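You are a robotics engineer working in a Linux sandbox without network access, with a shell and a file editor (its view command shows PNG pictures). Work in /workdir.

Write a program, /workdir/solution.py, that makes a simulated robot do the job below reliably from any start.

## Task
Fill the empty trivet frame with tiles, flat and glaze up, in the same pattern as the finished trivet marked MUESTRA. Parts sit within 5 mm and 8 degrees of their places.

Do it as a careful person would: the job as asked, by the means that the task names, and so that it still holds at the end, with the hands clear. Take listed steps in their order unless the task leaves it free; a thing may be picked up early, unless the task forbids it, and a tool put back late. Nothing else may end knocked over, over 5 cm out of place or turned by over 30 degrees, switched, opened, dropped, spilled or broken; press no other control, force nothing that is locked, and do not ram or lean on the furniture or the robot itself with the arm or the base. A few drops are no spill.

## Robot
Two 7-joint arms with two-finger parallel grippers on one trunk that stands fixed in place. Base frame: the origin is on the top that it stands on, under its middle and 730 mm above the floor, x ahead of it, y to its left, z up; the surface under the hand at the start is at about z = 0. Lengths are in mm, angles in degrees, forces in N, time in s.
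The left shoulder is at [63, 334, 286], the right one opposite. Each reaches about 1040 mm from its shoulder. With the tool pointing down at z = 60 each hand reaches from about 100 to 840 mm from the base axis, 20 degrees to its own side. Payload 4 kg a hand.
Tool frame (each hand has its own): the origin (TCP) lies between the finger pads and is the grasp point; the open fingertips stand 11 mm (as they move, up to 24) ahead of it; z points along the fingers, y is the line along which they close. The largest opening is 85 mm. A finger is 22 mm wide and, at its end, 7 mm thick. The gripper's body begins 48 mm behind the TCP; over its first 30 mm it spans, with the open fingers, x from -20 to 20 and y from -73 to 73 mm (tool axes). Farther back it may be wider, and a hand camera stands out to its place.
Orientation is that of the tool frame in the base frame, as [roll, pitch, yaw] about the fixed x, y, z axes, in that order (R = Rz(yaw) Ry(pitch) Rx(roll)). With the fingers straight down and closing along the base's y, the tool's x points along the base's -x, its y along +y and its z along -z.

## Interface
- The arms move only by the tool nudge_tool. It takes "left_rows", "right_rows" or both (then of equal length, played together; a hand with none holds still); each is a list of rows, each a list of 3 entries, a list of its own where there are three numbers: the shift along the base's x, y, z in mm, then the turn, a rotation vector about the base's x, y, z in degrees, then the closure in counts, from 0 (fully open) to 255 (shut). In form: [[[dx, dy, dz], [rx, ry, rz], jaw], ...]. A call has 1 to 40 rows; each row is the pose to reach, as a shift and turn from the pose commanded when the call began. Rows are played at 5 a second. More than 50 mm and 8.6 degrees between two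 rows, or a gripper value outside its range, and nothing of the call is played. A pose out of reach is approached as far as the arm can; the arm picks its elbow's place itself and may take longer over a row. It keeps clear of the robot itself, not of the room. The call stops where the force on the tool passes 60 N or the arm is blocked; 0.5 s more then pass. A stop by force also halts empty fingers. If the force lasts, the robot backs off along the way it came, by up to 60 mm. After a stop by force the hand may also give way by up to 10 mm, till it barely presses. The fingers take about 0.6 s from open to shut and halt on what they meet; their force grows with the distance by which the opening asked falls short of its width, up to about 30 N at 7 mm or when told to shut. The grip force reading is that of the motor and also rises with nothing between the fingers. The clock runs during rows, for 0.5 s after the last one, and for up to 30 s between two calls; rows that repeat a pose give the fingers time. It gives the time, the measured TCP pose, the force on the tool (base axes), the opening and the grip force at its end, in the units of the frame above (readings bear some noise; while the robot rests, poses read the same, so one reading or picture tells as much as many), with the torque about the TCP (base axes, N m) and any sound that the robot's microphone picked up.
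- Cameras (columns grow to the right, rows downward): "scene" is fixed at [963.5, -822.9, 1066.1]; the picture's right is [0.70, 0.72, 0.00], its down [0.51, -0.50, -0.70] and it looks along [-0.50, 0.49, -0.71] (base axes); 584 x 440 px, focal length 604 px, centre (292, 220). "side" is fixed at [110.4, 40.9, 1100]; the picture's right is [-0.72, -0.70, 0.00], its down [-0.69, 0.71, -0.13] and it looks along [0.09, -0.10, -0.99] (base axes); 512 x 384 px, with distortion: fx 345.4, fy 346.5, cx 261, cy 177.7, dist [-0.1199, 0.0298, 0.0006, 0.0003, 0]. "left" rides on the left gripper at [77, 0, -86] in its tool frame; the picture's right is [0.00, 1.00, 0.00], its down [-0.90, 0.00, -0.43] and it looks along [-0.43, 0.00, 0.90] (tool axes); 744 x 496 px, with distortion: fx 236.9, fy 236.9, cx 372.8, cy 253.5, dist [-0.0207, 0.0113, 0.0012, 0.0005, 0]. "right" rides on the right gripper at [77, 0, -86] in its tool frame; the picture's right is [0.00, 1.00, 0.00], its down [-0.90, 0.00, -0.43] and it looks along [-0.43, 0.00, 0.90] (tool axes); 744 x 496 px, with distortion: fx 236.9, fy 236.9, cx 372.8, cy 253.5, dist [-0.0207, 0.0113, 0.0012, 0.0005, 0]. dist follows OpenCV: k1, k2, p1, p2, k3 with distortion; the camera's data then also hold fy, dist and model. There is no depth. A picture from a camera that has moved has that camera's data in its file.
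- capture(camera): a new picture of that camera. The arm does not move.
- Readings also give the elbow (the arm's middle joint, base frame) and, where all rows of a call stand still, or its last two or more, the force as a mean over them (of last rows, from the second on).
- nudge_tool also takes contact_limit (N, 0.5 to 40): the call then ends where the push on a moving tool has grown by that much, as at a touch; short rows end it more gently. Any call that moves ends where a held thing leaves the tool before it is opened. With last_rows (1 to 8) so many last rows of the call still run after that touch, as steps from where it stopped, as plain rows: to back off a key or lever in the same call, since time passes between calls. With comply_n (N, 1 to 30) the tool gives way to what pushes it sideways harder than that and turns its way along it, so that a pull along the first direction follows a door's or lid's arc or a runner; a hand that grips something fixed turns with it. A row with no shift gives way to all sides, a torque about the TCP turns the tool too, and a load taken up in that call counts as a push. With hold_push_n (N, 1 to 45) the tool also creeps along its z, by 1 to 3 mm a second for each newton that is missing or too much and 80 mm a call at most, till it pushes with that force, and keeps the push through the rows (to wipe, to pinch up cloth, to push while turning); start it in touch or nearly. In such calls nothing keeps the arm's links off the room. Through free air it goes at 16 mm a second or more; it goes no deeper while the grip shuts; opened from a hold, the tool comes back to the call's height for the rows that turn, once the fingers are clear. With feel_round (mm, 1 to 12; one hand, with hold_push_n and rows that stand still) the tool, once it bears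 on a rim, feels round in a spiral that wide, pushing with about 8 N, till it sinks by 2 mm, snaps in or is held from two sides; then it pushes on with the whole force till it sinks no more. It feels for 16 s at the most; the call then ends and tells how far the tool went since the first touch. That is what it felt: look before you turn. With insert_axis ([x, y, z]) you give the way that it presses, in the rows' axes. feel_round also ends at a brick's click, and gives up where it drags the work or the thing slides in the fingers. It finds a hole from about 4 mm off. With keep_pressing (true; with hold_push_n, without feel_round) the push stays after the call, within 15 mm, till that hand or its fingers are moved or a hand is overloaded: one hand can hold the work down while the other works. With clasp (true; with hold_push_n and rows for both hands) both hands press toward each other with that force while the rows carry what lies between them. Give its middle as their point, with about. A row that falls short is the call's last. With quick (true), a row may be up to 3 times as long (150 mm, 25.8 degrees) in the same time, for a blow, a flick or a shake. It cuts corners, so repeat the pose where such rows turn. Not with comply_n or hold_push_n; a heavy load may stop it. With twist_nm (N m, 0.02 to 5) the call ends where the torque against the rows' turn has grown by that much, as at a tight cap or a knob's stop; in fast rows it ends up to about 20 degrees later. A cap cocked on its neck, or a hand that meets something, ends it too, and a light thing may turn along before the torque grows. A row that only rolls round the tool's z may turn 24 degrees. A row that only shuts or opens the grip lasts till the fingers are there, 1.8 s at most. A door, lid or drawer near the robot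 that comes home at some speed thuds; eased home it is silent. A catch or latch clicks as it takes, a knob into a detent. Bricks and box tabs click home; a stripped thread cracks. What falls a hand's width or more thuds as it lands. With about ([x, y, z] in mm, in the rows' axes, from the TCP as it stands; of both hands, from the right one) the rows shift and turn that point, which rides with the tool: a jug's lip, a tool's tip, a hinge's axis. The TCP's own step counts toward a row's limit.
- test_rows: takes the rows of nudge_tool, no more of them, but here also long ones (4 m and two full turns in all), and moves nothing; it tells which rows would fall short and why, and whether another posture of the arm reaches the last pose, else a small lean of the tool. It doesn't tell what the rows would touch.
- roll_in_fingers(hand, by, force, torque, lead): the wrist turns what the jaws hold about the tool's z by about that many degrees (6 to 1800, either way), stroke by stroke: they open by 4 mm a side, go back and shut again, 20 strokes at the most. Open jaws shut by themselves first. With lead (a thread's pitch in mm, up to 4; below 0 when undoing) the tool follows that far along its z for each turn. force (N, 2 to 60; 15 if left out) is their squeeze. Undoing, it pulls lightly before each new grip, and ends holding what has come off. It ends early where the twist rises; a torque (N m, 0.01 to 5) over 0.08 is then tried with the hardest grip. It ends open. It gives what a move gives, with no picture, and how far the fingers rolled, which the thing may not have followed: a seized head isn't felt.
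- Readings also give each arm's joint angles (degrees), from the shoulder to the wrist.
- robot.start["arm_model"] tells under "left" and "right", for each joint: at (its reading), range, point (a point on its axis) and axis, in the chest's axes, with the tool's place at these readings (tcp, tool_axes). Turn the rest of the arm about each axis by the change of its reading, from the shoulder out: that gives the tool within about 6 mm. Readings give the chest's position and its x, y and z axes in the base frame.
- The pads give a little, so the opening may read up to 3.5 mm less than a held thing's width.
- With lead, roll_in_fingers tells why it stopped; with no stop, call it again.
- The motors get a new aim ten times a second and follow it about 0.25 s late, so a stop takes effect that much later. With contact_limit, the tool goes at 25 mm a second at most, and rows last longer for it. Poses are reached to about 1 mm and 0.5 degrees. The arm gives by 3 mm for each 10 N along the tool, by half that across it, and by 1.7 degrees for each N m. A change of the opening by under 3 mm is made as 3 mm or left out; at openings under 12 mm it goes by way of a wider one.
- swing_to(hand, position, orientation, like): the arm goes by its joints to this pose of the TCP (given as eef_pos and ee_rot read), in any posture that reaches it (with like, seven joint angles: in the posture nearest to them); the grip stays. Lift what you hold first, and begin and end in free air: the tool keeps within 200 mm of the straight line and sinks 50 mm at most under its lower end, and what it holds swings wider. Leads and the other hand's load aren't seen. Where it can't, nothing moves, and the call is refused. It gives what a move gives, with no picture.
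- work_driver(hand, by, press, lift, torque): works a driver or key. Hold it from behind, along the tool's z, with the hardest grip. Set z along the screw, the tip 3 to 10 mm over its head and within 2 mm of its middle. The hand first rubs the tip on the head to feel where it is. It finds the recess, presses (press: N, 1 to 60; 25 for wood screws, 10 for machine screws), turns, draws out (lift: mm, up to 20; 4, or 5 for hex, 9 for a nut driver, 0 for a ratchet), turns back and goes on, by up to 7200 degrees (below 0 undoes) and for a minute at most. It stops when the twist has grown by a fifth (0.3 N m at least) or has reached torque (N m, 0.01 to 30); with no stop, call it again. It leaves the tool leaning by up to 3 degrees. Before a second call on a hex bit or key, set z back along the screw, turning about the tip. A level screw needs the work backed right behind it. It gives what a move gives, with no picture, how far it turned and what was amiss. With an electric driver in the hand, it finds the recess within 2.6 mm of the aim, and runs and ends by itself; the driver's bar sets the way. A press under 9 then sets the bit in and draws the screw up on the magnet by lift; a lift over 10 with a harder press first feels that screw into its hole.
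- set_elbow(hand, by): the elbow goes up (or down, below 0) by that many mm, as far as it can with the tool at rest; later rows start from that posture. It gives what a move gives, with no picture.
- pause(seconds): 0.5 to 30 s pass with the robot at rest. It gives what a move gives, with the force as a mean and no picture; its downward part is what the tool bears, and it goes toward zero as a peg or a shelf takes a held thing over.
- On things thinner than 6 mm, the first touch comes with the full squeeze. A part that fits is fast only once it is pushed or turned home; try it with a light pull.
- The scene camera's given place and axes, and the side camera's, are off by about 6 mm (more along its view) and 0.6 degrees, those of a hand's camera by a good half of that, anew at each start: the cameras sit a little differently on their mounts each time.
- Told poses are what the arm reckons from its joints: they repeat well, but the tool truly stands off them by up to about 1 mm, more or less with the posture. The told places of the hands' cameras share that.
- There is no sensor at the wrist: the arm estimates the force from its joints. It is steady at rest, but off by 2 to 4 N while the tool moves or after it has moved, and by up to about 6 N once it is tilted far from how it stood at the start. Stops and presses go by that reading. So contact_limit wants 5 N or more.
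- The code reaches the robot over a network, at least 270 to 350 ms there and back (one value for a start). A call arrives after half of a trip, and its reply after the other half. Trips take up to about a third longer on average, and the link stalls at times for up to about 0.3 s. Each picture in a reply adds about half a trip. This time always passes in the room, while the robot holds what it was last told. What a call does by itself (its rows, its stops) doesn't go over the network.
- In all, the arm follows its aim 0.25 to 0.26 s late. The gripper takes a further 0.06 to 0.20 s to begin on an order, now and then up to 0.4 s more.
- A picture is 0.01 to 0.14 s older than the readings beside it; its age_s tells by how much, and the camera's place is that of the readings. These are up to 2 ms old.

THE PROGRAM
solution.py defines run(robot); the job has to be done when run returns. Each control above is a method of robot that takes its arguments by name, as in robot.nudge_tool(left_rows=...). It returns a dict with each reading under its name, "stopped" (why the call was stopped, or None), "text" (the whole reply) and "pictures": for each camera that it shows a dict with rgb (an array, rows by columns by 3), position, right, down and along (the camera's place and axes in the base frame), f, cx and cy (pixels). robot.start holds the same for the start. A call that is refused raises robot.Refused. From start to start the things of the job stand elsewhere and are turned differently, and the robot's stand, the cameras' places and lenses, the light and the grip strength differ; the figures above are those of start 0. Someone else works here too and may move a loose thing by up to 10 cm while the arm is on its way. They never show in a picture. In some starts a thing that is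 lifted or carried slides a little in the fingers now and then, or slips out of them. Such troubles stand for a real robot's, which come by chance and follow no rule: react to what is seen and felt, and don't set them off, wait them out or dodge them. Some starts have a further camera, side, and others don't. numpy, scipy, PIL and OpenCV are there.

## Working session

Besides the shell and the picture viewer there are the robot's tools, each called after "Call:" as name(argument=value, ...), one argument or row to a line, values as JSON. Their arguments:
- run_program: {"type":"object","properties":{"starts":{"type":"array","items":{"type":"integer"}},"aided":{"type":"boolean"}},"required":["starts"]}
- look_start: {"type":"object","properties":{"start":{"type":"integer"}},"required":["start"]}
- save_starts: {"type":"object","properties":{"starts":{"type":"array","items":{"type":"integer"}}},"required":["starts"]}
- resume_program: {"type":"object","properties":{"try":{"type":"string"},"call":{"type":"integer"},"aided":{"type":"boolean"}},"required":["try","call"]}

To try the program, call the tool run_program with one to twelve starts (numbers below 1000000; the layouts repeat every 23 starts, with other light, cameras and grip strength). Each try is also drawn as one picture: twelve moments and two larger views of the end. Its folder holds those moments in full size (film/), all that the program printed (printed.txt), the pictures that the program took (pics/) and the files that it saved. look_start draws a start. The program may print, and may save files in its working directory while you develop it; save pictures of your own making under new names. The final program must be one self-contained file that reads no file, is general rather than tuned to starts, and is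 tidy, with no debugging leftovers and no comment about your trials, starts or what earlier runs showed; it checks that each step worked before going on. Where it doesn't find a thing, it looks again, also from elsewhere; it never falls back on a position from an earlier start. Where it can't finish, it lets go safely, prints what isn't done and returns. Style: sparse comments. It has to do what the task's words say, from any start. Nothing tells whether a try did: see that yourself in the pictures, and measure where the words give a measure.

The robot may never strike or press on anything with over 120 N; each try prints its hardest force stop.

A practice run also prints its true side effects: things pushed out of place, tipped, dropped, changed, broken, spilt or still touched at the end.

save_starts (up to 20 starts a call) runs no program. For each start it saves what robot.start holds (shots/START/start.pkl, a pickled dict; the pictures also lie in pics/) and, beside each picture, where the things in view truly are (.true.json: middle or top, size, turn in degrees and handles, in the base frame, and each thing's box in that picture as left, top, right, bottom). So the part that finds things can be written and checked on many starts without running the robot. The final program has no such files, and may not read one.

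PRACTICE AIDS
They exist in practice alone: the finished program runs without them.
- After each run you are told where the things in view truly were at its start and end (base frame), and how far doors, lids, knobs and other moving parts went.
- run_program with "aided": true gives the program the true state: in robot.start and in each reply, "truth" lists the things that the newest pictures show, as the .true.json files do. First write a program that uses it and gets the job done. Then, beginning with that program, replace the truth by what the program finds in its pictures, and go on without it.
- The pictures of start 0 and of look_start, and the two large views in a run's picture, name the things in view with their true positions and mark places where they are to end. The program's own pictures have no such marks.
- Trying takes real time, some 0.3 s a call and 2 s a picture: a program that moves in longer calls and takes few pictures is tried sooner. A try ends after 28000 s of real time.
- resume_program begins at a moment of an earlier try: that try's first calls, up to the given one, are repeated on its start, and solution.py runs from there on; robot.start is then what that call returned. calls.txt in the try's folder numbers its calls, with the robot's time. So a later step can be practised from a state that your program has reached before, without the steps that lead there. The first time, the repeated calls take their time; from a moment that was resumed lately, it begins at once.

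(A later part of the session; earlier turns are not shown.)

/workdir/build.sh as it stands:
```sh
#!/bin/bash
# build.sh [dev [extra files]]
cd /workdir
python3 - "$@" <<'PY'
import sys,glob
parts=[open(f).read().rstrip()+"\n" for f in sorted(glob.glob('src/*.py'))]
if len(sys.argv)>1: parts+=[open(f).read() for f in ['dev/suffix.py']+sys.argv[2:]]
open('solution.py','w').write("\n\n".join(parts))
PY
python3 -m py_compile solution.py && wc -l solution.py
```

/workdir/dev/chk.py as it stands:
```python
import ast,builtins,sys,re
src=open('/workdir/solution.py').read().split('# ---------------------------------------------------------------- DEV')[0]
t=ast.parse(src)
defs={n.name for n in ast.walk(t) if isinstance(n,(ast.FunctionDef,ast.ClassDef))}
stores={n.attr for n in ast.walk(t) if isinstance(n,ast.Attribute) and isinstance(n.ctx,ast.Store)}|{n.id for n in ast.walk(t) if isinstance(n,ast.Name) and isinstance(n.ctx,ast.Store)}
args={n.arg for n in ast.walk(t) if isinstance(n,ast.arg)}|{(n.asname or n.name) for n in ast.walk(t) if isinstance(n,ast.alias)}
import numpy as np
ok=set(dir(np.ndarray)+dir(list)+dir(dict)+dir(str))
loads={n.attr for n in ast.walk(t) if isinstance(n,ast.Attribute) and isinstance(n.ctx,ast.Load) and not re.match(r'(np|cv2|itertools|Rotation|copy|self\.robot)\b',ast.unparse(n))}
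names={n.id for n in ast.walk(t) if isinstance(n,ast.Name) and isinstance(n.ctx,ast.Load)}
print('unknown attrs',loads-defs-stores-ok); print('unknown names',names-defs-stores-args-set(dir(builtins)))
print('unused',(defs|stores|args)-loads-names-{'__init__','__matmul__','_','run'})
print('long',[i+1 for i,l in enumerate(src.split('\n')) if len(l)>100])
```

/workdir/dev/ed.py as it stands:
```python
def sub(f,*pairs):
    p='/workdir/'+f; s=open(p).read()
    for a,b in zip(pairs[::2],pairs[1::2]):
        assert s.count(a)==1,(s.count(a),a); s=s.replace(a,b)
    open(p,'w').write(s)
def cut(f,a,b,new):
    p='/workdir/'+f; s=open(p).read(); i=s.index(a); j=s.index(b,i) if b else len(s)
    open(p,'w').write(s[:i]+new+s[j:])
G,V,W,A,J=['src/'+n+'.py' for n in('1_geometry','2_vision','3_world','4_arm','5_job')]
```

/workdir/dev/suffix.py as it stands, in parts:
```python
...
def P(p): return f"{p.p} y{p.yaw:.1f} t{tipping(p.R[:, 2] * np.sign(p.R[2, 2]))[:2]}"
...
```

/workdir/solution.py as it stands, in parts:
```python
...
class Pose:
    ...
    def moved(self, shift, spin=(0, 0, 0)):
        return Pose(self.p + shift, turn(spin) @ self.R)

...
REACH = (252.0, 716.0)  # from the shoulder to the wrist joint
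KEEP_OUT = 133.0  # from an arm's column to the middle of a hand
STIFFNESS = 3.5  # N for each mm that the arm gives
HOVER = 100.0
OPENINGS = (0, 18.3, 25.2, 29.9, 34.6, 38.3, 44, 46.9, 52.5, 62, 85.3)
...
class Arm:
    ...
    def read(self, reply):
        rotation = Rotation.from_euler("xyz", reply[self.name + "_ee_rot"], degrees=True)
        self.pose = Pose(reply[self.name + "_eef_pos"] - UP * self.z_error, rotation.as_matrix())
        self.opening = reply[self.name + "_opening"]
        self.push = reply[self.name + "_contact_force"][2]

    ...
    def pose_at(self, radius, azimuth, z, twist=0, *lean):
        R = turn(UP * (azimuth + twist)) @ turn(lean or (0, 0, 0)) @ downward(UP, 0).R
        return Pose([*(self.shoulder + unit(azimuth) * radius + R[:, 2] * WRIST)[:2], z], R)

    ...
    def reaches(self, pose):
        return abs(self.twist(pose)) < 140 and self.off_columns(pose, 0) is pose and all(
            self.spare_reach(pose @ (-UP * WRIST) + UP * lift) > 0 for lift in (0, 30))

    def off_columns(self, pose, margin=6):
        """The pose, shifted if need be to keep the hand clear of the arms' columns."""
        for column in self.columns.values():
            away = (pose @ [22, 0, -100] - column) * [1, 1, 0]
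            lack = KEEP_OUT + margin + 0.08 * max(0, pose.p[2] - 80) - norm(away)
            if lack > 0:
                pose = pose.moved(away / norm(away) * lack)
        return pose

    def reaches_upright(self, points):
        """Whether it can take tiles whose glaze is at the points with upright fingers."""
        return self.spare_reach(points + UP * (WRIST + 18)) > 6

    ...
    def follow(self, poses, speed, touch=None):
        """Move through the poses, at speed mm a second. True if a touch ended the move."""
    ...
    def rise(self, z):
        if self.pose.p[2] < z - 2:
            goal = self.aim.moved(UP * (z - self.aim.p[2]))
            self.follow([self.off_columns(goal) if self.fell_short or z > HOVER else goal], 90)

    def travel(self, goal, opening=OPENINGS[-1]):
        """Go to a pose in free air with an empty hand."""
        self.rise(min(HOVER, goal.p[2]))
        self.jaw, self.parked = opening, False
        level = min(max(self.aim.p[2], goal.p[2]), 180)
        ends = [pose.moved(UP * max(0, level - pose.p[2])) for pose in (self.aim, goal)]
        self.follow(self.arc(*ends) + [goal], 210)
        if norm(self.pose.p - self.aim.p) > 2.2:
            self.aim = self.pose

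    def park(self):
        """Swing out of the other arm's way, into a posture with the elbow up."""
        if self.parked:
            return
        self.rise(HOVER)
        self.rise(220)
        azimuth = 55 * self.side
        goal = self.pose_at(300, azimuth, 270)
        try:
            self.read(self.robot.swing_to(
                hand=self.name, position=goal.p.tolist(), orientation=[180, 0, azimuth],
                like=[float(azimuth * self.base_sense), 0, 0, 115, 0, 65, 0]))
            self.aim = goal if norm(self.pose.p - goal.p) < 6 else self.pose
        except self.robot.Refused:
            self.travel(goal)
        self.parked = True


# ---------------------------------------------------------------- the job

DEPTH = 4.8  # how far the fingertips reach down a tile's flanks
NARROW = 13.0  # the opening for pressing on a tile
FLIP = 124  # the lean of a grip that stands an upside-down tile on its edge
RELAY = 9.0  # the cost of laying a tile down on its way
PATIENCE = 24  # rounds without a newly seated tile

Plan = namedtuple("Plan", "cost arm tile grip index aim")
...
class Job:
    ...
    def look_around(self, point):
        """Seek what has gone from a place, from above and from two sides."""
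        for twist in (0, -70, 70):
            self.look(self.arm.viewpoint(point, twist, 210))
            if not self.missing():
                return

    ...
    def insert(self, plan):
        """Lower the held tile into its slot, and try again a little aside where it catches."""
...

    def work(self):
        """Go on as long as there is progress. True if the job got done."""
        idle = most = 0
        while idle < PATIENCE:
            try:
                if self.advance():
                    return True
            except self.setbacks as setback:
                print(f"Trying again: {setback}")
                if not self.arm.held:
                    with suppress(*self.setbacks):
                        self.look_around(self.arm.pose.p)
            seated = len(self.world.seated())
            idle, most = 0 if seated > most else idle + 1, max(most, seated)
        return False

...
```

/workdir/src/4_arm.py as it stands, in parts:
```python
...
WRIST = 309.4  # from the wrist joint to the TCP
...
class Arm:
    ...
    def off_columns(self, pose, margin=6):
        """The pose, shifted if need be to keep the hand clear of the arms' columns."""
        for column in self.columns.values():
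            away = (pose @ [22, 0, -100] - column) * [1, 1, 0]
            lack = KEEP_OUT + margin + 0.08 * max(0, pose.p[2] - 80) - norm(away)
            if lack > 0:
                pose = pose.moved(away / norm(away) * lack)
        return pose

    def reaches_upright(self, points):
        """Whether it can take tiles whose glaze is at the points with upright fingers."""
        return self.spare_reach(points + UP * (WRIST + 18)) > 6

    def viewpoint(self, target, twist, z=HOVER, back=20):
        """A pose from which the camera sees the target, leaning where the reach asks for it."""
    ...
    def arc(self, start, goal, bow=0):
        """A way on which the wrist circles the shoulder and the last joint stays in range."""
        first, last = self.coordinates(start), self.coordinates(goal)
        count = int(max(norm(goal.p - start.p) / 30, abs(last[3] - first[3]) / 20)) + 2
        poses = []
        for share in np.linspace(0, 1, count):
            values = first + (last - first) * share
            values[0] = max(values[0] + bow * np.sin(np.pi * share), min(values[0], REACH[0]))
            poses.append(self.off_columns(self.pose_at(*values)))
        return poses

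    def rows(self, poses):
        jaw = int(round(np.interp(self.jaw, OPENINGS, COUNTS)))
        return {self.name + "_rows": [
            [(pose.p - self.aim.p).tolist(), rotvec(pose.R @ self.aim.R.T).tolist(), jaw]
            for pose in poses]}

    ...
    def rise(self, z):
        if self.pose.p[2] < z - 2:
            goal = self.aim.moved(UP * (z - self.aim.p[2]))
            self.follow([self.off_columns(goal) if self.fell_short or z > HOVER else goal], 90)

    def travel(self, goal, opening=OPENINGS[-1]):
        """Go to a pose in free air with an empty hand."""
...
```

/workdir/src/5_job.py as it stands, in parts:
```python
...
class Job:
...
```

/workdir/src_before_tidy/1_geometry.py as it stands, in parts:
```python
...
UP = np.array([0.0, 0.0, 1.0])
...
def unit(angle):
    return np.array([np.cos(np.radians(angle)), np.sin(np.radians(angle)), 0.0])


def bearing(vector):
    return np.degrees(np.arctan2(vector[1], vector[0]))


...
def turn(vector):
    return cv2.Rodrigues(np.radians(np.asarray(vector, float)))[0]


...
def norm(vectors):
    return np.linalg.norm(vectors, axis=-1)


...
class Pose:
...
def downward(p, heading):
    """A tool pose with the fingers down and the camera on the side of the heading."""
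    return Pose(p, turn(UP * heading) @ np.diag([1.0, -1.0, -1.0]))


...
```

```bash
cd /workdir && grep -h "TEST" runs/02[0-5]*/dev.txt | cut -c1-300 | head -8; grep -c "fell short" runs/02[0-5]*/dev.txt | grep -v ":0"; grep -h REFUSED runs/02[0-5]*/dev.txt | head -3 | cut -c1-200; echo; grep "TAKE" runs/0{1,2}*/dev.txt 2>/dev/null | sed 's/\[ */[/g' | python3 -c "
import sys,re
for l in sys.stdin:
    m=re.search(r'TAKE (\w+) \w+ \[([-\d.]+) +([-\d.]+)',l)
    if not m: continue
    a,x,y=m[1],float(m[2]),float(m[3])
    if ((x-60)**2+(y+330)**2)**.5<165 or (a=='left' and y<-345): print(re.sub(' +',' ',l)[5:150].strip())
" | tail -30
```

```text
[280 c159] TEST right hand would fall short: row 2, 3, 4, 5 (row 2: the arm would meet the other arm; short by 16.0 mm and 3.0 degrees; another posture of the arm reaches the last pose)
[280 c160] TEST right hand would fall short: row 2, 3, 4, 5, 6 (row 2: the arm would meet the other arm; short by 10.0 mm and 1.0 degrees; another posture of the arm reaches the last pose)
[280 c161] TEST right hand would fall short: row 2, 3, 4, 5, 6 (row 2: the arm would meet the other arm; short by 6.0 mm and 1.0 degrees; another posture of the arm reaches the last pose)
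[280 c162] TEST right hand would fall short: row 3, 4, 5, 6, 7 (row 3: the arm would meet the other arm; short by 26.0 mm and 4.0 degrees; another posture of the arm reaches the last pose)
[280 c163] TEST right hand would fall short: row 2, 3, 4, 5, 6, 7 (row 2: the arm would meet the other arm; short by 8.0 mm and 1.0 degrees; another posture of the arm reaches the last pose)
[280 c164] TEST right hand would fall short: row 2, 3, 4, 5, 6, 7 (row 2: the arm would meet the other arm; short by 10.0 mm and 1.0 degrees; another posture of the arm reaches the last pose)
[280 c165] TEST right hand would fall short: row 2, 3, 4, 5, 6 (row 2: the arm would meet the other arm; short by 8.0 mm and 1.0 degrees; another posture of the arm reaches the last pose)
[280 c166] TEST right hand would fall short: row 2, 3, 4, 5, 6, 7, 8 (row 2: the arm would meet the other arm; short by 5.0 mm and 0.0 degrees; another posture of the arm reaches the last pose)

011_start1/dev.txt:[264 c142] TAKE right blue [83.8 -454. 14. ] y-136.8 t[-0. 0.] [45. 42.8 50.8 7. 0. 24. 0. ] slot None cost 13.8
011_start1/dev.txt:[298 c161] TAKE left blue [210.6 -314.4 22. ] y-41.1 t[-0. 0.] [-45. 42.8 54.8 4.8 0. 0. 0. ] slot 6 cost 1.4
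011_start7/dev.txt:[199 c109] TAKE left blue [122.3 -476.9 14. ] y-75.7 t[-0. 0.] [-45. 42.8 50.8 7. 0. -24. 0. ] slot None cost 14.0
011_start7/dev.txt:[227 c127] TAKE left blue [90.2 -195.1 14. ] y-80.5 t[-0. 0.] [225. 42.8 54.8 4.8 0. 0. 0. ] slot 0 cost 6.8
020_start13/dev.txt:[192 c106] TAKE left blue [260.4 -423.7 22. ] y-27.1 t[-0. 0.] [-45. 42.8 56.8 7. 0. -12. 0. ] slot None cost 11.0
020_start14/dev.txt:[235 c128] TAKE right blue [133. -432.8 14. ] y-33.1 t[-0. 0.] [-45. 42.8 56.8 7. 0. 24. 0. ] slot None cost 13.5
020_start18/dev.txt:[266 c150] TAKE right blue [86.4 -481.6 14. ] y-113.4 t[-0. 0.] [45. 42.8 56.8 7. 0. 24. 0. ] slot None cost 13.5
020_start18/dev.txt:[635 c363] TAKE left yellow [104.5 -195.1 14. ] y162.0 t[-0. 0.] [157.5 29.9 41.9 4.8 0. 0. 0. ] slot 5 cost 1.9
020_start18/dev.txt:[686 c397] TAKE left yellow [104.3 -194.8 14. ] y146.1 t[-0. 0.] [202.5 29.9 41.9 4.8 0. 0. 0. ] slot 5 cost 3.3
020_start19/dev.txt:[163 c86] TAKE left blue [294. -373.8 22. ] y47.0 t[-0. 0.] [225. 42.8 54.8 3.8 0. -10. 0. ] slot 9 cost 10.6
020_start19/dev.txt:[603 c361] TAKE right yellow [167.6 -364.6 20.5] y-171.7 t[0. -10.] [157.5 29.9 43.9 4. 0. 36. 0. ] slot None cost 14.8
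020_start19/dev.txt:[639 c381] TAKE left yellow [208.8 -299.1 22. ] y-138.0 t[-0. 0.] [22.5 29.9 41.9 4.8 0. 0. 0. ] slot 5 cost 5.6
024_start12/dev.txt:[594 c354] TAKE left yellow [235.7 -405.9 22. ] y-92.5 t[-0. 0.] [22.5 29.9 41.9 3.8 0. -10. 0. ] slot 2 cost 10.9
024_start16/dev.txt:[561 c326] TAKE left yellow [206.3 -386.8 22. ] y-82.8 t[-0. 0.] [-22.5 29.9 41.9 3.8 0. -10. 0. ] slot 11 cost 10.7
025_start100/dev.txt:[687 c390] TAKE left green [90.5 -180. 14. ] y-82.6 t[-0. 0.] [22.5 29.9 41.9 4.8 -5. 0. 0. ] slot 10 cost 2.1
025_start104/dev.txt:[332 c190] TAKE left blue [120. -194.2 14. ] y-15.1 t[-0. 0.] [-45. 42.8 54.8 4.8 0. 0. 0. ] slot 6 cost 1.7
025_start104/dev.txt:[595 c355] TAKE left yellow [235.5 -406.4 22. ] y-92.4 t[-0. 0.] [22.5 29.9 41.9 3.8 0. -10. 0. ] slot 5 cost 9.6
025_start106/dev.txt:[309 c168] TAKE right blue [133. -431.8 14. ] y-33.0 t[-0. 0.] [-45. 42.8 56.8 7. 0. 24. 0. ] slot None cost 13.5
025_start108/dev.txt:[555 c322] TAKE left yellow [208.9 -386.8 22. ] y-83.2 t[-0. 0.] [-22.5 29.9 41.9 3.8 0. -10. 0. ] slot 11 cost 10.6
025_start109/dev.txt:[582 c326] TAKE left green [119.8 -194.7 14. ] y97.9 t[-0. 0.] [202.5 29.9 41.9 4.8 -5. 0. 0. ] slot 10 cost 2.0
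025_start110/dev.txt:[263 c141] TAKE right blue [86.9 -481.1 14. ] y-23.2 t[-0. 0.] [-45. 42.8 56.8 7. 0. 24. 0. ] slot None cost 13.5
025_start111/dev.txt:[130 c66] TAKE left blue [295.4 -374.5 22. ] y47.7 t[-0. 0.] [225. 42.8 54.8 3.8 0. -10. 0. ] slot 6 cost 8.6
025_start111/dev.txt:[588 c354] TAKE right yellow [168.1 -364.6 20.4] y-171.4 t[1.3 -9.6] [157.5 29.9 43.9 4. 0. 36. 0. ] slot None cost 16.2
025_start111/dev.txt:[628 c374] TAKE left yellow [210.2 -300.1 22. ] y-137.5 t[-0. 0.] [22.5 29.9 41.9 4.8 0. 0. 0. ] slot 5 cost 5.6
```

```bash
cd /workdir && cat > /tmp/x.py <<'EOF'
import re
def work(job):
    arm = job.arm = job.arms[1]; job.arms[0].parked = True; robot = arm.robot
    col = arm.columns["right"]
    def test(poses):
        way = arm.arc(arm.aim, poses[0]); way = way[::len(way) // 10 + 1]
        t = robot.test_rows(**arm.rows(way + poses))["text"]
        m = re.search(r"\(row (\d+): ([^;]*)", t)
        return (int(m[1]) - 1 - len(way), m[2][-12:]) if m else (None, "")
    for lean in (0, 24):
        for wz in (310, 350, 400, 490, 530):
            out = []
            for ang in (-20, -5, 15, 40, 70):
                ds = np.arange(200, 79, -5); poses = []
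                for d in ds:
                    w = col + unit(ang) * d + UP * wz; az = bearing(w - arm.shoulder)
                    R = turn(unit(az + 90) * -lean) @ downward(UP, ang).R
                    poses.append(Pose(w + R[:, 2] * WRIST, R))
                i, why = test(poses)
                out.append(f"{ang}:{ds[i] if i is not None and i >= 0 else i} {why} r{norm(poses[i or 0] @ (-UP * WRIST) - arm.shoulder):.0f}")
            print(lean, wz, *out, sep=" | ")
    for tw in (-60, 0, 60):
        v = arm.viewpoint(np.array([123, -477, 14.]), tw)
        print(tw, P(v), v @ (-UP * WRIST), robot.test_rows(**arm.rows(arm.arc(arm.aim, v)))["text"][:200])
    v = arm.viewpoint(np.array([123, -477, 14.]), -42)
    try: arm.travel(v)
    except Setback as e: print(e, [l for l in robot.last["text"].split("\n") if "reach" in l or "joint" in l])
    print("pose", P(arm.pose), "goal", P(v), arm.pose @ (-UP * WRIST))
    return True
Job.work = work
Job.withdraw = lambda s: None
EOF
./build.sh dev /tmp/x.py
```

```text
1932 solution.py
```

Call:
resume_program(
  try="026_start122",
  call=107,
)

```text
start 122: the program ran to its end; ended at 228 s after 57 calls; force stops 0; side effects: none; picture: runs/029_start122/film.png
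truly, at the start (base frame, mm): empty trivet frame middle [231.0, -190.0, 9.0], turned -80.0 degrees; green diamond tile middle [170.0, 14.0, 13.0], turned 98.0 degrees; yellow diamond tile middle [351.0, -387.0, 15.0], turned -89.0 degrees; green diamond tile middle [432.0, -333.0, 15.0], turned 178.0 degrees; yellow diamond tile middle [351.0, -3.0, 15.0], turned -95.0 degrees; green diamond tile middle [363.0, 159.0, 15.0], turned 78.0 degrees; yellow diamond tile middle [190.0, -572.0, 15.0], turned 142.0 degrees; green diamond tile middle [304.0, -464.0, 15.0], turned 8.0 degrees; yellow diamond tile middle [248.0, 15.0, 15.0], turned 21.0 degrees; blue square tile middle [254.0, 107.0, 15.0], turned -43.0 degrees; blue square tile middle [437.0, 102.0, 15.0], turned -15.0 degrees; blue square tile middle [122.0, -477.0, 7.0], turned 150.0 degrees; blue square tile middle [334.0, -591.0, 14.0], turned -142.0 degrees; black diamond tile middle [423.0, -3.0, 15.0], turned -97.0 degrees; star tile board middle [315.0, 65.0, 4.0], turned -90.0 degrees; cut tile board middle [315.0, -455.0, 4.0], turned -90.0 degrees
truly, at the end (base frame, mm): empty trivet frame middle [231.0, -190.0, 9.0], turned -80.0 degrees; green diamond tile middle [170.0, 14.0, 13.0], turned 99.0 degrees; yellow diamond tile middle [351.0, -387.0, 15.0], turned -89.0 degrees; green diamond tile middle [432.0, -333.0, 15.0], turned 178.0 degrees; yellow diamond tile middle [351.0, -3.0, 15.0], turned -95.0 degrees; green diamond tile middle [363.0, 159.0, 15.0], turned 78.0 degrees; yellow diamond tile middle [190.0, -572.0, 15.0], turned 142.0 degrees; green diamond tile middle [304.0, -464.0, 15.0], turned 8.0 degrees; yellow diamond tile middle [248.0, 15.0, 15.0], turned 21.0 degrees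; blue square tile middle [169.0, -146.0, 17.0], turned -80.0 degrees; blue square tile middle [186.0, -252.0, 17.0], turned -80.0 degrees; blue square tile middle [122.0, -477.0, 7.0], turned 150.0 degrees; blue square tile middle [334.0, -591.0, 14.0], turned -142.0 degrees; black diamond tile middle [279.0, -387.0, 15.0], turned -96.0 degrees; cut tile board middle [315.0, -455.0, 4.0], turned -90.0 degrees
her arm r679 | 15:110 he other arm r641 | 40:105 he other arm r598 | 70:105 he other arm r563
0 | 350 | -20:-1 he shoulder) r694 | -5:105 robot's body r680 | 15:105 he other arm r644 | 40:105 he other arm r601 | 70:100 he other arm r571
0 | 400 | -20:-1 he shoulder) r701 | -5:105 robot's body r687 | 15:105 robot's body r651 | 40:105 robot's body r609 | 70:105 robot's body r574
0 | 490 | -20:-2 he shoulder) r723 | -5:115 he other arm r710 | 15:115 he other arm r672 | 40:115 he other arm r627 | 70:115 he other arm r590
0 | 530 | -20:-3 he shoulder) r738 | -5:-1 he shoulder) r715 | 15:115 he other arm r685 | 40:115 he other arm r641 | 70:115 he other arm r605
24 | 310 | -20:-4 robot's body r699 | -5:-4 robot's body r675 | 15:110 he other arm r641 | 40:120 robot's body r591 | 70:-4 robot's body r572
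24 | 350 | -20:-4 robot's body r701 | -5:-3 robot's body r677 | 15:100 he other arm r645 | 40:120 robot's body r594 | 70:-4 robot's body r575
24 | 400 | -20:-4 robot's body r707 | -5:-3 robot's body r683 | 15:90 he other arm r653 | 40:120 robot's body r601 | 70:-4 robot's body r583
24 | 490 | -20:-4 robot's body r727 | -5:-4 robot's body r705 | 15:90 he other arm r674 | 40:120 he other arm r624 | 70:-5 he other arm r603
24 | 530 | -20:-5 robot's body r742 | -5:-1 he shoulder) r715 | 15:85 he other arm r688 | 40:125 he other arm r636 | 70:-5 he other arm r617
-60 [ 148.7 -482.5  100. ] y-147.7 t[-23.9  -1.9] [ 138.9 -357.   382.7] every row is in reach
0 [ 127.1 -467.6  100. ] y-85.5 t[-19.9  -1.6] [ 118.8 -362.1  390.7] left hand would fall short: row 10 (row 10: the arm would meet the other arm; short by 23.0 mm and 2.0 degrees; no clear posture reaches the last pose from here; it does with the tool turned by [-11.0
60 [ 113.8 -483.7  100. ] y-23.3 t[-23.9  -1.9] [ 104.  -358.2  382.7] left hand would fall short: row 4, 5, 6, 7, 8, 9, 10 (row 4: the arm would meet the robot's body; short by 19.0 mm and 4.0 degrees; no clear posture reaches the last pose from here; it does with the t
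the arm fell short ['left_joint angles: [78.3, 69.8, -24.5, 30.5, 25.3, 62.9, 35.1]', 'left hand out of reach, approached as far as the arm can: row 7 (row 7: the arm would meet the other arm; short by 6.0 mm and 1.0 degrees)', 'right_joint angles: [-57.1, 1.6, -1.8, 112.2, -0.1, 66.1, 0.3]', "left joints allow a turn about the tool's z of: [50.0, -200.0]"]
pose [ 146.1 -468.4  101.4] y-128.0 t[-19.3  -1.9] goal [ 141.  -472.4  100. ] y-129.3 t[-19.9  -1.6] [ 136.2 -366.3  393.3]
Done
```

```bash
cd /workdir && python3 - <<'EOF'
exec(open('dev/ed.py').read())
cut(A,'    def off_columns(','    def reaches_upright','''    def eased(self, pose, margin=6):
        """The pose, shifted if need be to keep the hand in reach and off the arms' columns."""
        wrist = pose @ (-UP * WRIST) - self.shoulder
        if norm(wrist) > REACH[1]:
            pose = pose.moved(unit(bearing(wrist)) * (REACH[1] - norm(wrist)))
        for column, (point, distance) in itertools.product(self.columns.values(), KEEP_OUT):
            away = (pose @ point - column) * [1, 1, 0]
            lack = distance + margin + 0.08 * max(0, pose.p[2] - 80) - norm(away)
            if lack > 0:
                pose = pose.moved(away / norm(away) * lack)
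        return pose

''')
cut(A,'    def travel(',None,'''    def travel(self, goal, opening=OPENINGS[-1]):
        """Go to a pose in free air, or close to it, with an empty hand."""
        self.rise(min(HOVER, goal.p[2]))
        self.jaw, self.parked = opening, False
        level = min(max(self.aim.p[2], goal.p[2]), 180)
        ends = [pose.moved(UP * max(0, level - pose.p[2])) for pose in (self.aim, goal)]
        try:
            self.follow(self.arc(*ends) + [goal], 210)
        except Setback:
            if not self.fell_short or norm(self.pose.p - goal.p) > 25:
                raise
        if norm(self.pose.p - self.aim.p) > 2.2:
            self.aim = self.pose

    def swing(self, goal):
        """Go to an upright pose by the joints, into a posture with the elbow up."""
        self.read(self.robot.swing_to(
            hand=self.name, position=goal.p.tolist(), orientation=[180, 0, float(goal.yaw)],
            like=[float(goal.yaw * self.base_sense), 0, 0, 115, 0, 65, 0]))
        self.aim = goal if norm(self.pose.p - goal.p) < 6 else self.pose

    def park(self):
        """Get out of the other arm's way."""
        if self.parked:
            return
        goal = self.pose_at(300, 55 * self.side, 270)
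        self.rise(HOVER)
        try:
            self.rise(220)
            self.swing(goal)
        except (Setback, self.robot.Refused):
            self.follow(self.arc(self.aim, goal), 210)
            with suppress(self.robot.Refused):
                self.swing(goal)
        self.parked = True
''')
sub(A,'''KEEP_OUT = 133.0  # from an arm's column to the middle of a hand
''','''KEEP_OUT = (([22, 0, -100], 133), ([0, 0, -WRIST], 112))  # from the hand and wrist to a column
''')
s=open(A).read().replace('off_columns','eased'); open(A,'w').write(s)
sub(A,'''            pose = self.eased(upright.moved(0, unit(azimuth + 90) * lean))
            if self.reaches(pose):
''','''            pose = self.eased(upright.moved(0, unit(azimuth + 90) * lean))
            if self.reaches(pose):
''')
sub(J,'''                if not self.arm.held:
                    with suppress(*self.setbacks):
                        self.look_around(self.arm.pose.p)
''','''                with suppress(*self.setbacks):
                    self.recover()
''','''    def work(self):
''','''    def recover(self):
        if self.arm.held:
            return
        if self.arm.fell_short:
            self.arm.park()
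        else:
            self.look_around(self.arm.pose.p)

    def work(self):
''')
EOF
grep -n "off_columns\|eased\|fell_short" src/*.py; cat > /tmp/t.py <<'EOF'
import pickle,sys,numpy as np
sys.path.insert(0,'/workdir')
import solution as S, final_v1 as O
np.set_printoptions(precision=0,suppress=True)
class R: start=pickle.load(open('shots/7/start.pkl','rb'))
n=bad=0
for name in ('left','right'):
  a,o=S.Arm(R,name),O.Arm(R,name)
  for x in range(60,640,30):
    for y in range(-700,701,30):
      for z in (100,210):
       for tw in (-80,0,80):
        t=np.array([x,y,20.]); r=[]
        for arm,M in((a,S),(o,O)):
            try: r.append(arm.viewpoint(t,tw,z))
            except M.Setback: r.append(None)
        n+=1
        if (r[0] is None)!=(r[1] is None) or (r[0] and np.linalg.norm(r[0].p-r[1].p)>5):
            bad+=1
            if name=='left' and tw==0 and z==100: print(name,t,[q and (q.p,round(q.tilt)) for q in r])
print(n,bad)
EOF
./build.sh; python3 /tmp/t.py | tail -60
```

```text
src/4_arm.py:28:        self.parked = self.fell_short = False
src/4_arm.py:68:        return abs(self.twist(pose)) < 140 and self.eased(pose, 0) is pose and all(
src/4_arm.py:71:    def eased(self, pose, margin=6):
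src/4_arm.py:92:            pose = self.eased(upright.moved(0, unit(azimuth + 90) * lean))
src/4_arm.py:105:            poses.append(self.eased(self.pose_at(*values)))
src/4_arm.py:125:        self.fell_short = "out of reach" in reply["text"]
src/4_arm.py:126:        stopped = reply["stopped"] or ("the arm fell short" if self.fell_short else None)
src/4_arm.py:170:            self.follow([self.eased(goal) if self.fell_short or z > HOVER else goal], 90)
src/4_arm.py:181:            if not self.fell_short or norm(self.pose.p - goal.p) > 25:
src/5_job.py:618:        if self.arm.fell_short:
1847 solution.py
left [  60. -520.   20.] [(array([  43., -106.,  100.]), 20), (array([  60., -500.,  100.]), 24)]
left [  60. -490.   20.] [(array([  45., -105.,  100.]), 20), (array([  60., -491.,  100.]), 24)]
left [  60. -460.   20.] [(array([  47., -105.,  100.]), 20), (array([  60., -491.,  100.]), 24)]
left [  60. -430.   20.] [(array([  49., -105.,  100.]), 20), (array([  60., -491.,  100.]), 24)]
left [  60. -400.   20.] [(array([  50., -105.,  100.]), 20), (array([  60., -491.,  100.]), 24)]
left [  60. -370.   20.] [(array([  51., -105.,  100.]), 20), (array([  33., -213.,  100.]), 24)]
left [  90. -700.   20.] [(array([ 175., -187.,  100.]), 24), None]
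left [  90. -670.   20.] [(array([ 175., -188.,  100.]), 24), None]
left [  90. -640.   20.] [(array([ 175., -189.,  100.]), 24), None]
left [  90. -610.   20.] [(array([ 175., -190.,  100.]), 24), None]
left [  90. -580.   20.] [(array([ 175., -192.,  100.]), 24), (array([  89., -560.,  100.]), 36)]
left [  90. -550.   20.] [(array([ 176., -193.,  100.]), 24), (array([  89., -530.,  100.]), 32)]
left [  90. -520.   20.] [(array([ 177., -194.,  100.]), 24), (array([  89., -500.,  100.]), 28)]
left [  90. -490.   20.] [(array([ 177., -195.,  100.]), 24), (array([  93., -487.,  100.]), 24)]
left [  90. -460.   20.] [(array([ 178., -196.,  100.]), 24), (array([ 103., -484.,  100.]), 24)]
left [  90. -430.   20.] [(array([ 179., -198.,  100.]), 24), (array([ 116., -473.,  100.]), 20)]
left [  90. -400.   20.] [(array([ 181., -462.,  100.]), 20), (array([ 147., -454.,  100.]), 20)]
left [  90. -370.   20.] [(array([ 181., -412.,  100.]), 12), (array([ 174., -411.,  100.]), 12)]
left [ 120. -700.   20.] [(array([ 188., -219.,  100.]), 24), None]
left [ 120. -670.   20.] [(array([ 188., -220.,  100.]), 24), None]
left [ 120. -640.   20.] [(array([ 188., -221.,  100.]), 24), None]
left [ 120. -610.   20.] [(array([ 188., -221.,  100.]), 24), None]
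left [ 120. -580.   20.] [(array([ 189., -222.,  100.]), 24), (array([ 119., -560.,  100.]), 40)]
left [ 120. -550.   20.] [(array([ 189., -223.,  100.]), 24), (array([ 119., -530.,  100.]), 32)]
left [ 120. -520.   20.] [(array([ 189., -224.,  100.]), 24), (array([ 119., -500.,  100.]), 28)]
left [ 120. -490.   20.] [(array([ 189., -224.,  100.]), 24), (array([ 119., -471.,  100.]), 20)]
left [ 120. -460.   20.] [(array([ 187., -479.,  100.]), 24), (array([ 133., -464.,  100.]), 20)]
left [ 120. -430.   20.] [(array([ 186., -456.,  100.]), 20), (array([ 147., -447.,  100.]), 16)]
left [ 120. -400.   20.] [(array([ 186., -422.,  100.]), 16), (array([ 166., -422.,  100.]), 12)]
left [ 150. -700.   20.] [(array([ 190., -232.,  100.]), 24), None]
left [ 150. -670.   20.] [(array([ 190., -232.,  100.]), 24), None]
left [ 150. -640.   20.] [(array([ 190., -233.,  100.]), 24), None]
left [ 150. -610.   20.] [(array([ 190., -233.,  100.]), 24), None]
left [ 150. -580.   20.] [(array([ 190., -233.,  100.]), 24), (array([ 148., -560.,  100.]), 40)]
left [ 150. -550.   20.] [(array([ 190., -234.,  100.]), 24), (array([ 148., -530.,  100.]), 32)]
left [ 150. -520.   20.] [(array([ 190., -234.,  100.]), 24), (array([ 148., -500.,  100.]), 28)]
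left [ 150. -490.   20.] [(array([ 191., -479.,  100.]), 24), (array([ 148., -470.,  100.]), 20)]
left [ 150. -460.   20.] [(array([ 190., -454.,  100.]), 20), (array([ 151., -444.,  100.]), 16)]
left [ 150. -430.   20.] [(array([ 189., -430.,  100.]), 16), (array([ 163., -425.,  100.]), 12)]
left [ 150. -400.   20.] [(array([ 182., -400.,  100.]), 8), (array([ 177., -399.,  100.]), 8)]
left [ 180. -700.   20.] [(array([ 182., -210.,  100.]), 28), None]
left [ 180. -670.   20.] [(array([ 182., -211.,  100.]), 28), None]
left [ 180. -640.   20.] [(array([ 182., -212.,  100.]), 28), None]
left [ 180. -610.   20.] [(array([ 183., -213.,  100.]), 28), None]
left [ 180. -580.   20.] [(array([ 183., -213.,  100.]), 28), (array([ 177., -560.,  100.]), 40)]
left [ 180. -550.   20.] [(array([ 183., -214.,  100.]), 28), (array([ 177., -530.,  100.]), 32)]
left [ 180. -520.   20.] [(array([ 196., -505.,  100.]), 28), (array([ 177., -500.,  100.]), 28)]
left [ 180. -490.   20.] [(array([ 196., -473.,  100.]), 24), (array([ 177., -470.,  100.]), 20)]
left [ 180. -460.   20.] [(array([ 189., -443.,  100.]), 16), (array([ 177., -440.,  100.]), 16)]
left [ 180. -430.   20.] [(array([ 188., -412.,  100.]), 12), (array([ 177., -410.,  100.]), 12)]
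left [ 210. -700.   20.] [(array([ 183., -217.,  100.]), 28), None]
left [ 210. -670.   20.] [(array([ 183., -217.,  100.]), 28), None]
left [ 210. -640.   20.] [(array([ 176., -198.,  100.]), 32), None]
left [ 210. -610.   20.] [(array([ 176., -199.,  100.]), 32), None]
left [ 210. -580.   20.] [(array([ 176., -200.,  100.]), 32), (array([ 207., -560.,  100.]), 40)]
left [ 210. -550.   20.] [(array([ 176., -201.,  100.]), 32), (array([ 207., -530.,  100.]), 36)]
left [ 240. -700.   20.] [(array([ 169., -185.,  100.]), 36), None]
left [ 240. -670.   20.] [(array([ 169., -186.,  100.]), 36), None]
left [ 240. -640.   20.] [(array([ 162., -172.,  100.]), 40), None]
11280 723
```

```bash
cd /workdir && python3 - <<'EOF'
exec(open('dev/ed.py').read())
s=open(A).read().replace('eased','off_columns'); open(A,'w').write(s)
sub(A,'''        """The pose, shifted if need be to keep the hand in reach and off the arms' columns."""
        wrist = pose @ (-UP * WRIST) - self.shoulder
        if norm(wrist) > REACH[1]:
            pose = pose.moved(unit(bearing(wrist)) * (REACH[1] - norm(wrist)))
''','''        """The pose, shifted if need be to keep the hand clear of the arms' columns."""
''','''    def reaches_upright(''','''    def passable(self, pose):
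        """A pose on the way, drawn in if need be to be within reach."""
        wrist = pose @ (-UP * WRIST) - self.shoulder
        return self.off_columns(pose.moved(unit(bearing(wrist)) * min(0, REACH[1] - norm(wrist))))

    def reaches_upright(''',
'poses.append(self.off_columns(self.pose_at(*values)))','poses.append(self.passable(self.pose_at(*values)))',
'[self.off_columns(goal) if self.fell_short','[self.passable(goal) if self.fell_short')
EOF
./build.sh; python3 /tmp/t.py | awk 'NR%3==0' | tail -14; cat > /tmp/x.py <<'EOF'
def work(job):
    arm = job.arm = job.arms[1]; job.arms[0].parked = True
    print("pose", P(arm.pose))
    for _ in range(3):
        try: arm.park(); break
        except Setback as e: print(e, P(arm.pose))
    print("pose", P(arm.pose), arm.robot.last["left_joint angles"])
    return True
Job.work = work
Job.withdraw = lambda s: None
EOF
./build.sh dev /tmp/x.py
```

```text
1849 solution.py
left [  60. -520.   20.] [None, (array([  60., -500.,  100.]), 24)]
left [  60. -430.   20.] [None, (array([  60., -491.,  100.]), 24)]
left [  90. -550.   20.] [(array([ 186., -536.,  100.]), 40), (array([  89., -530.,  100.]), 32)]
left [  90. -460.   20.] [(array([ 186., -500.,  100.]), 32), (array([ 103., -484.,  100.]), 24)]
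left [  90. -370.   20.] [(array([ 181., -412.,  100.]), 12), (array([ 174., -411.,  100.]), 12)]
left [ 120. -520.   20.] [(array([ 190., -510.,  100.]), 32), (array([ 119., -500.,  100.]), 28)]
left [ 120. -430.   20.] [(array([ 186., -456.,  100.]), 20), (array([ 147., -447.,  100.]), 16)]
left [ 150. -550.   20.] [(array([ 194., -543.,  100.]), 36), (array([ 148., -530.,  100.]), 32)]
left [ 150. -460.   20.] [(array([ 190., -454.,  100.]), 20), (array([ 151., -444.,  100.]), 16)]
left [ 180. -580.   20.] [(array([ 199., -568.,  100.]), 40), (array([ 177., -560.,  100.]), 40)]
left [ 180. -490.   20.] [(array([ 196., -473.,  100.]), 24), (array([ 177., -470.,  100.]), 20)]
11280 389
1932 solution.py
```

Call:
resume_program(
  try="026_start122",
  call=156,
)

```text
start 122: the program ran to its end; ended at 291 s after 7 calls; force stops 0; side effects: none; picture: runs/030_start122/film.png
truly, at the start (base frame, mm): empty trivet frame middle [231.0, -190.0, 9.0], turned -80.0 degrees; green diamond tile middle [170.0, 14.0, 13.0], turned 98.0 degrees; yellow diamond tile middle [351.0, -387.0, 15.0], turned -89.0 degrees; green diamond tile middle [432.0, -333.0, 15.0], turned 178.0 degrees; yellow diamond tile middle [351.0, -3.0, 15.0], turned -95.0 degrees; green diamond tile middle [363.0, 159.0, 15.0], turned 78.0 degrees; yellow diamond tile middle [190.0, -572.0, 15.0], turned 142.0 degrees; green diamond tile middle [304.0, -464.0, 15.0], turned 8.0 degrees; yellow diamond tile middle [248.0, 15.0, 15.0], turned 21.0 degrees; blue square tile middle [254.0, 107.0, 15.0], turned -43.0 degrees; blue square tile middle [437.0, 102.0, 15.0], turned -15.0 degrees; blue square tile middle [122.0, -477.0, 7.0], turned 150.0 degrees; blue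 square tile middle [334.0, -591.0, 14.0], turned -142.0 degrees; black diamond tile middle [423.0, -3.0, 15.0], turned -97.0 degrees; star tile board middle [315.0, 65.0, 4.0], turned -90.0 degrees; cut tile board middle [315.0, -455.0, 4.0], turned -90.0 degrees
truly, at the end (base frame, mm): empty trivet frame middle [231.0, -190.0, 9.0], turned -80.0 degrees; green diamond tile middle [170.0, 14.0, 13.0], turned 99.0 degrees; yellow diamond tile middle [351.0, -387.0, 15.0], turned -89.0 degrees; green diamond tile middle [432.0, -333.0, 15.0], turned 178.0 degrees; yellow diamond tile middle [351.0, -3.0, 15.0], turned -95.0 degrees; green diamond tile middle [363.0, 159.0, 15.0], turned 78.0 degrees; yellow diamond tile middle [190.0, -572.0, 15.0], turned 142.0 degrees; green diamond tile middle [304.0, -464.0, 15.0], turned 8.0 degrees; yellow diamond tile middle [248.0, 15.0, 15.0], turned 21.0 degrees; blue square tile middle [169.0, -146.0, 17.0], turned -80.0 degrees; blue square tile middle [186.0, -252.0, 17.0], turned -80.0 degrees; blue square tile middle [122.0, -477.0, 7.0], turned 150.0 degrees; blue square tile middle [334.0, -591.0, 14.0], turned -142.0 degrees; cut tile board middle [315.0, -455.0, 4.0], turned -90.0 degrees; black diamond tile middle [279.0, -387.0, 15.0], turned -96.0 degrees; orange t-shirt middle [427.0, 358.0, 37.0], its own corners (two of the hem, then the upper outer ends) [[359.0, 356.0, 8.0], [415.0, 360.0, 8.0], [459.0, 263.0, 7.0], [372.0, 435.0, 7.0]], the middle of its top edge [530.0, 347.0, 8.0], 21% lying open
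pose [ 144.9 -469.5  102.1] y-128.1 t[-19.6  -1.9]
pose [232.8 575.7 270.4] y54.8 t[-0.1 -0. ] [-33.3, 1.2, 22.6, 112.6, -0.6, 66.3, 1.3]
Done
```

```bash
cd /workdir && ./build.sh && python3 dev/chk.py && cp solution.py final_v2.py && ./build.sh dev
```

```text
1849 solution.py
unknown attrs {'as_matrix', '_replace', 'elements', 'support', 'Refused'}
unknown names {'setback'}
unused set()
long []
1920 solution.py
```

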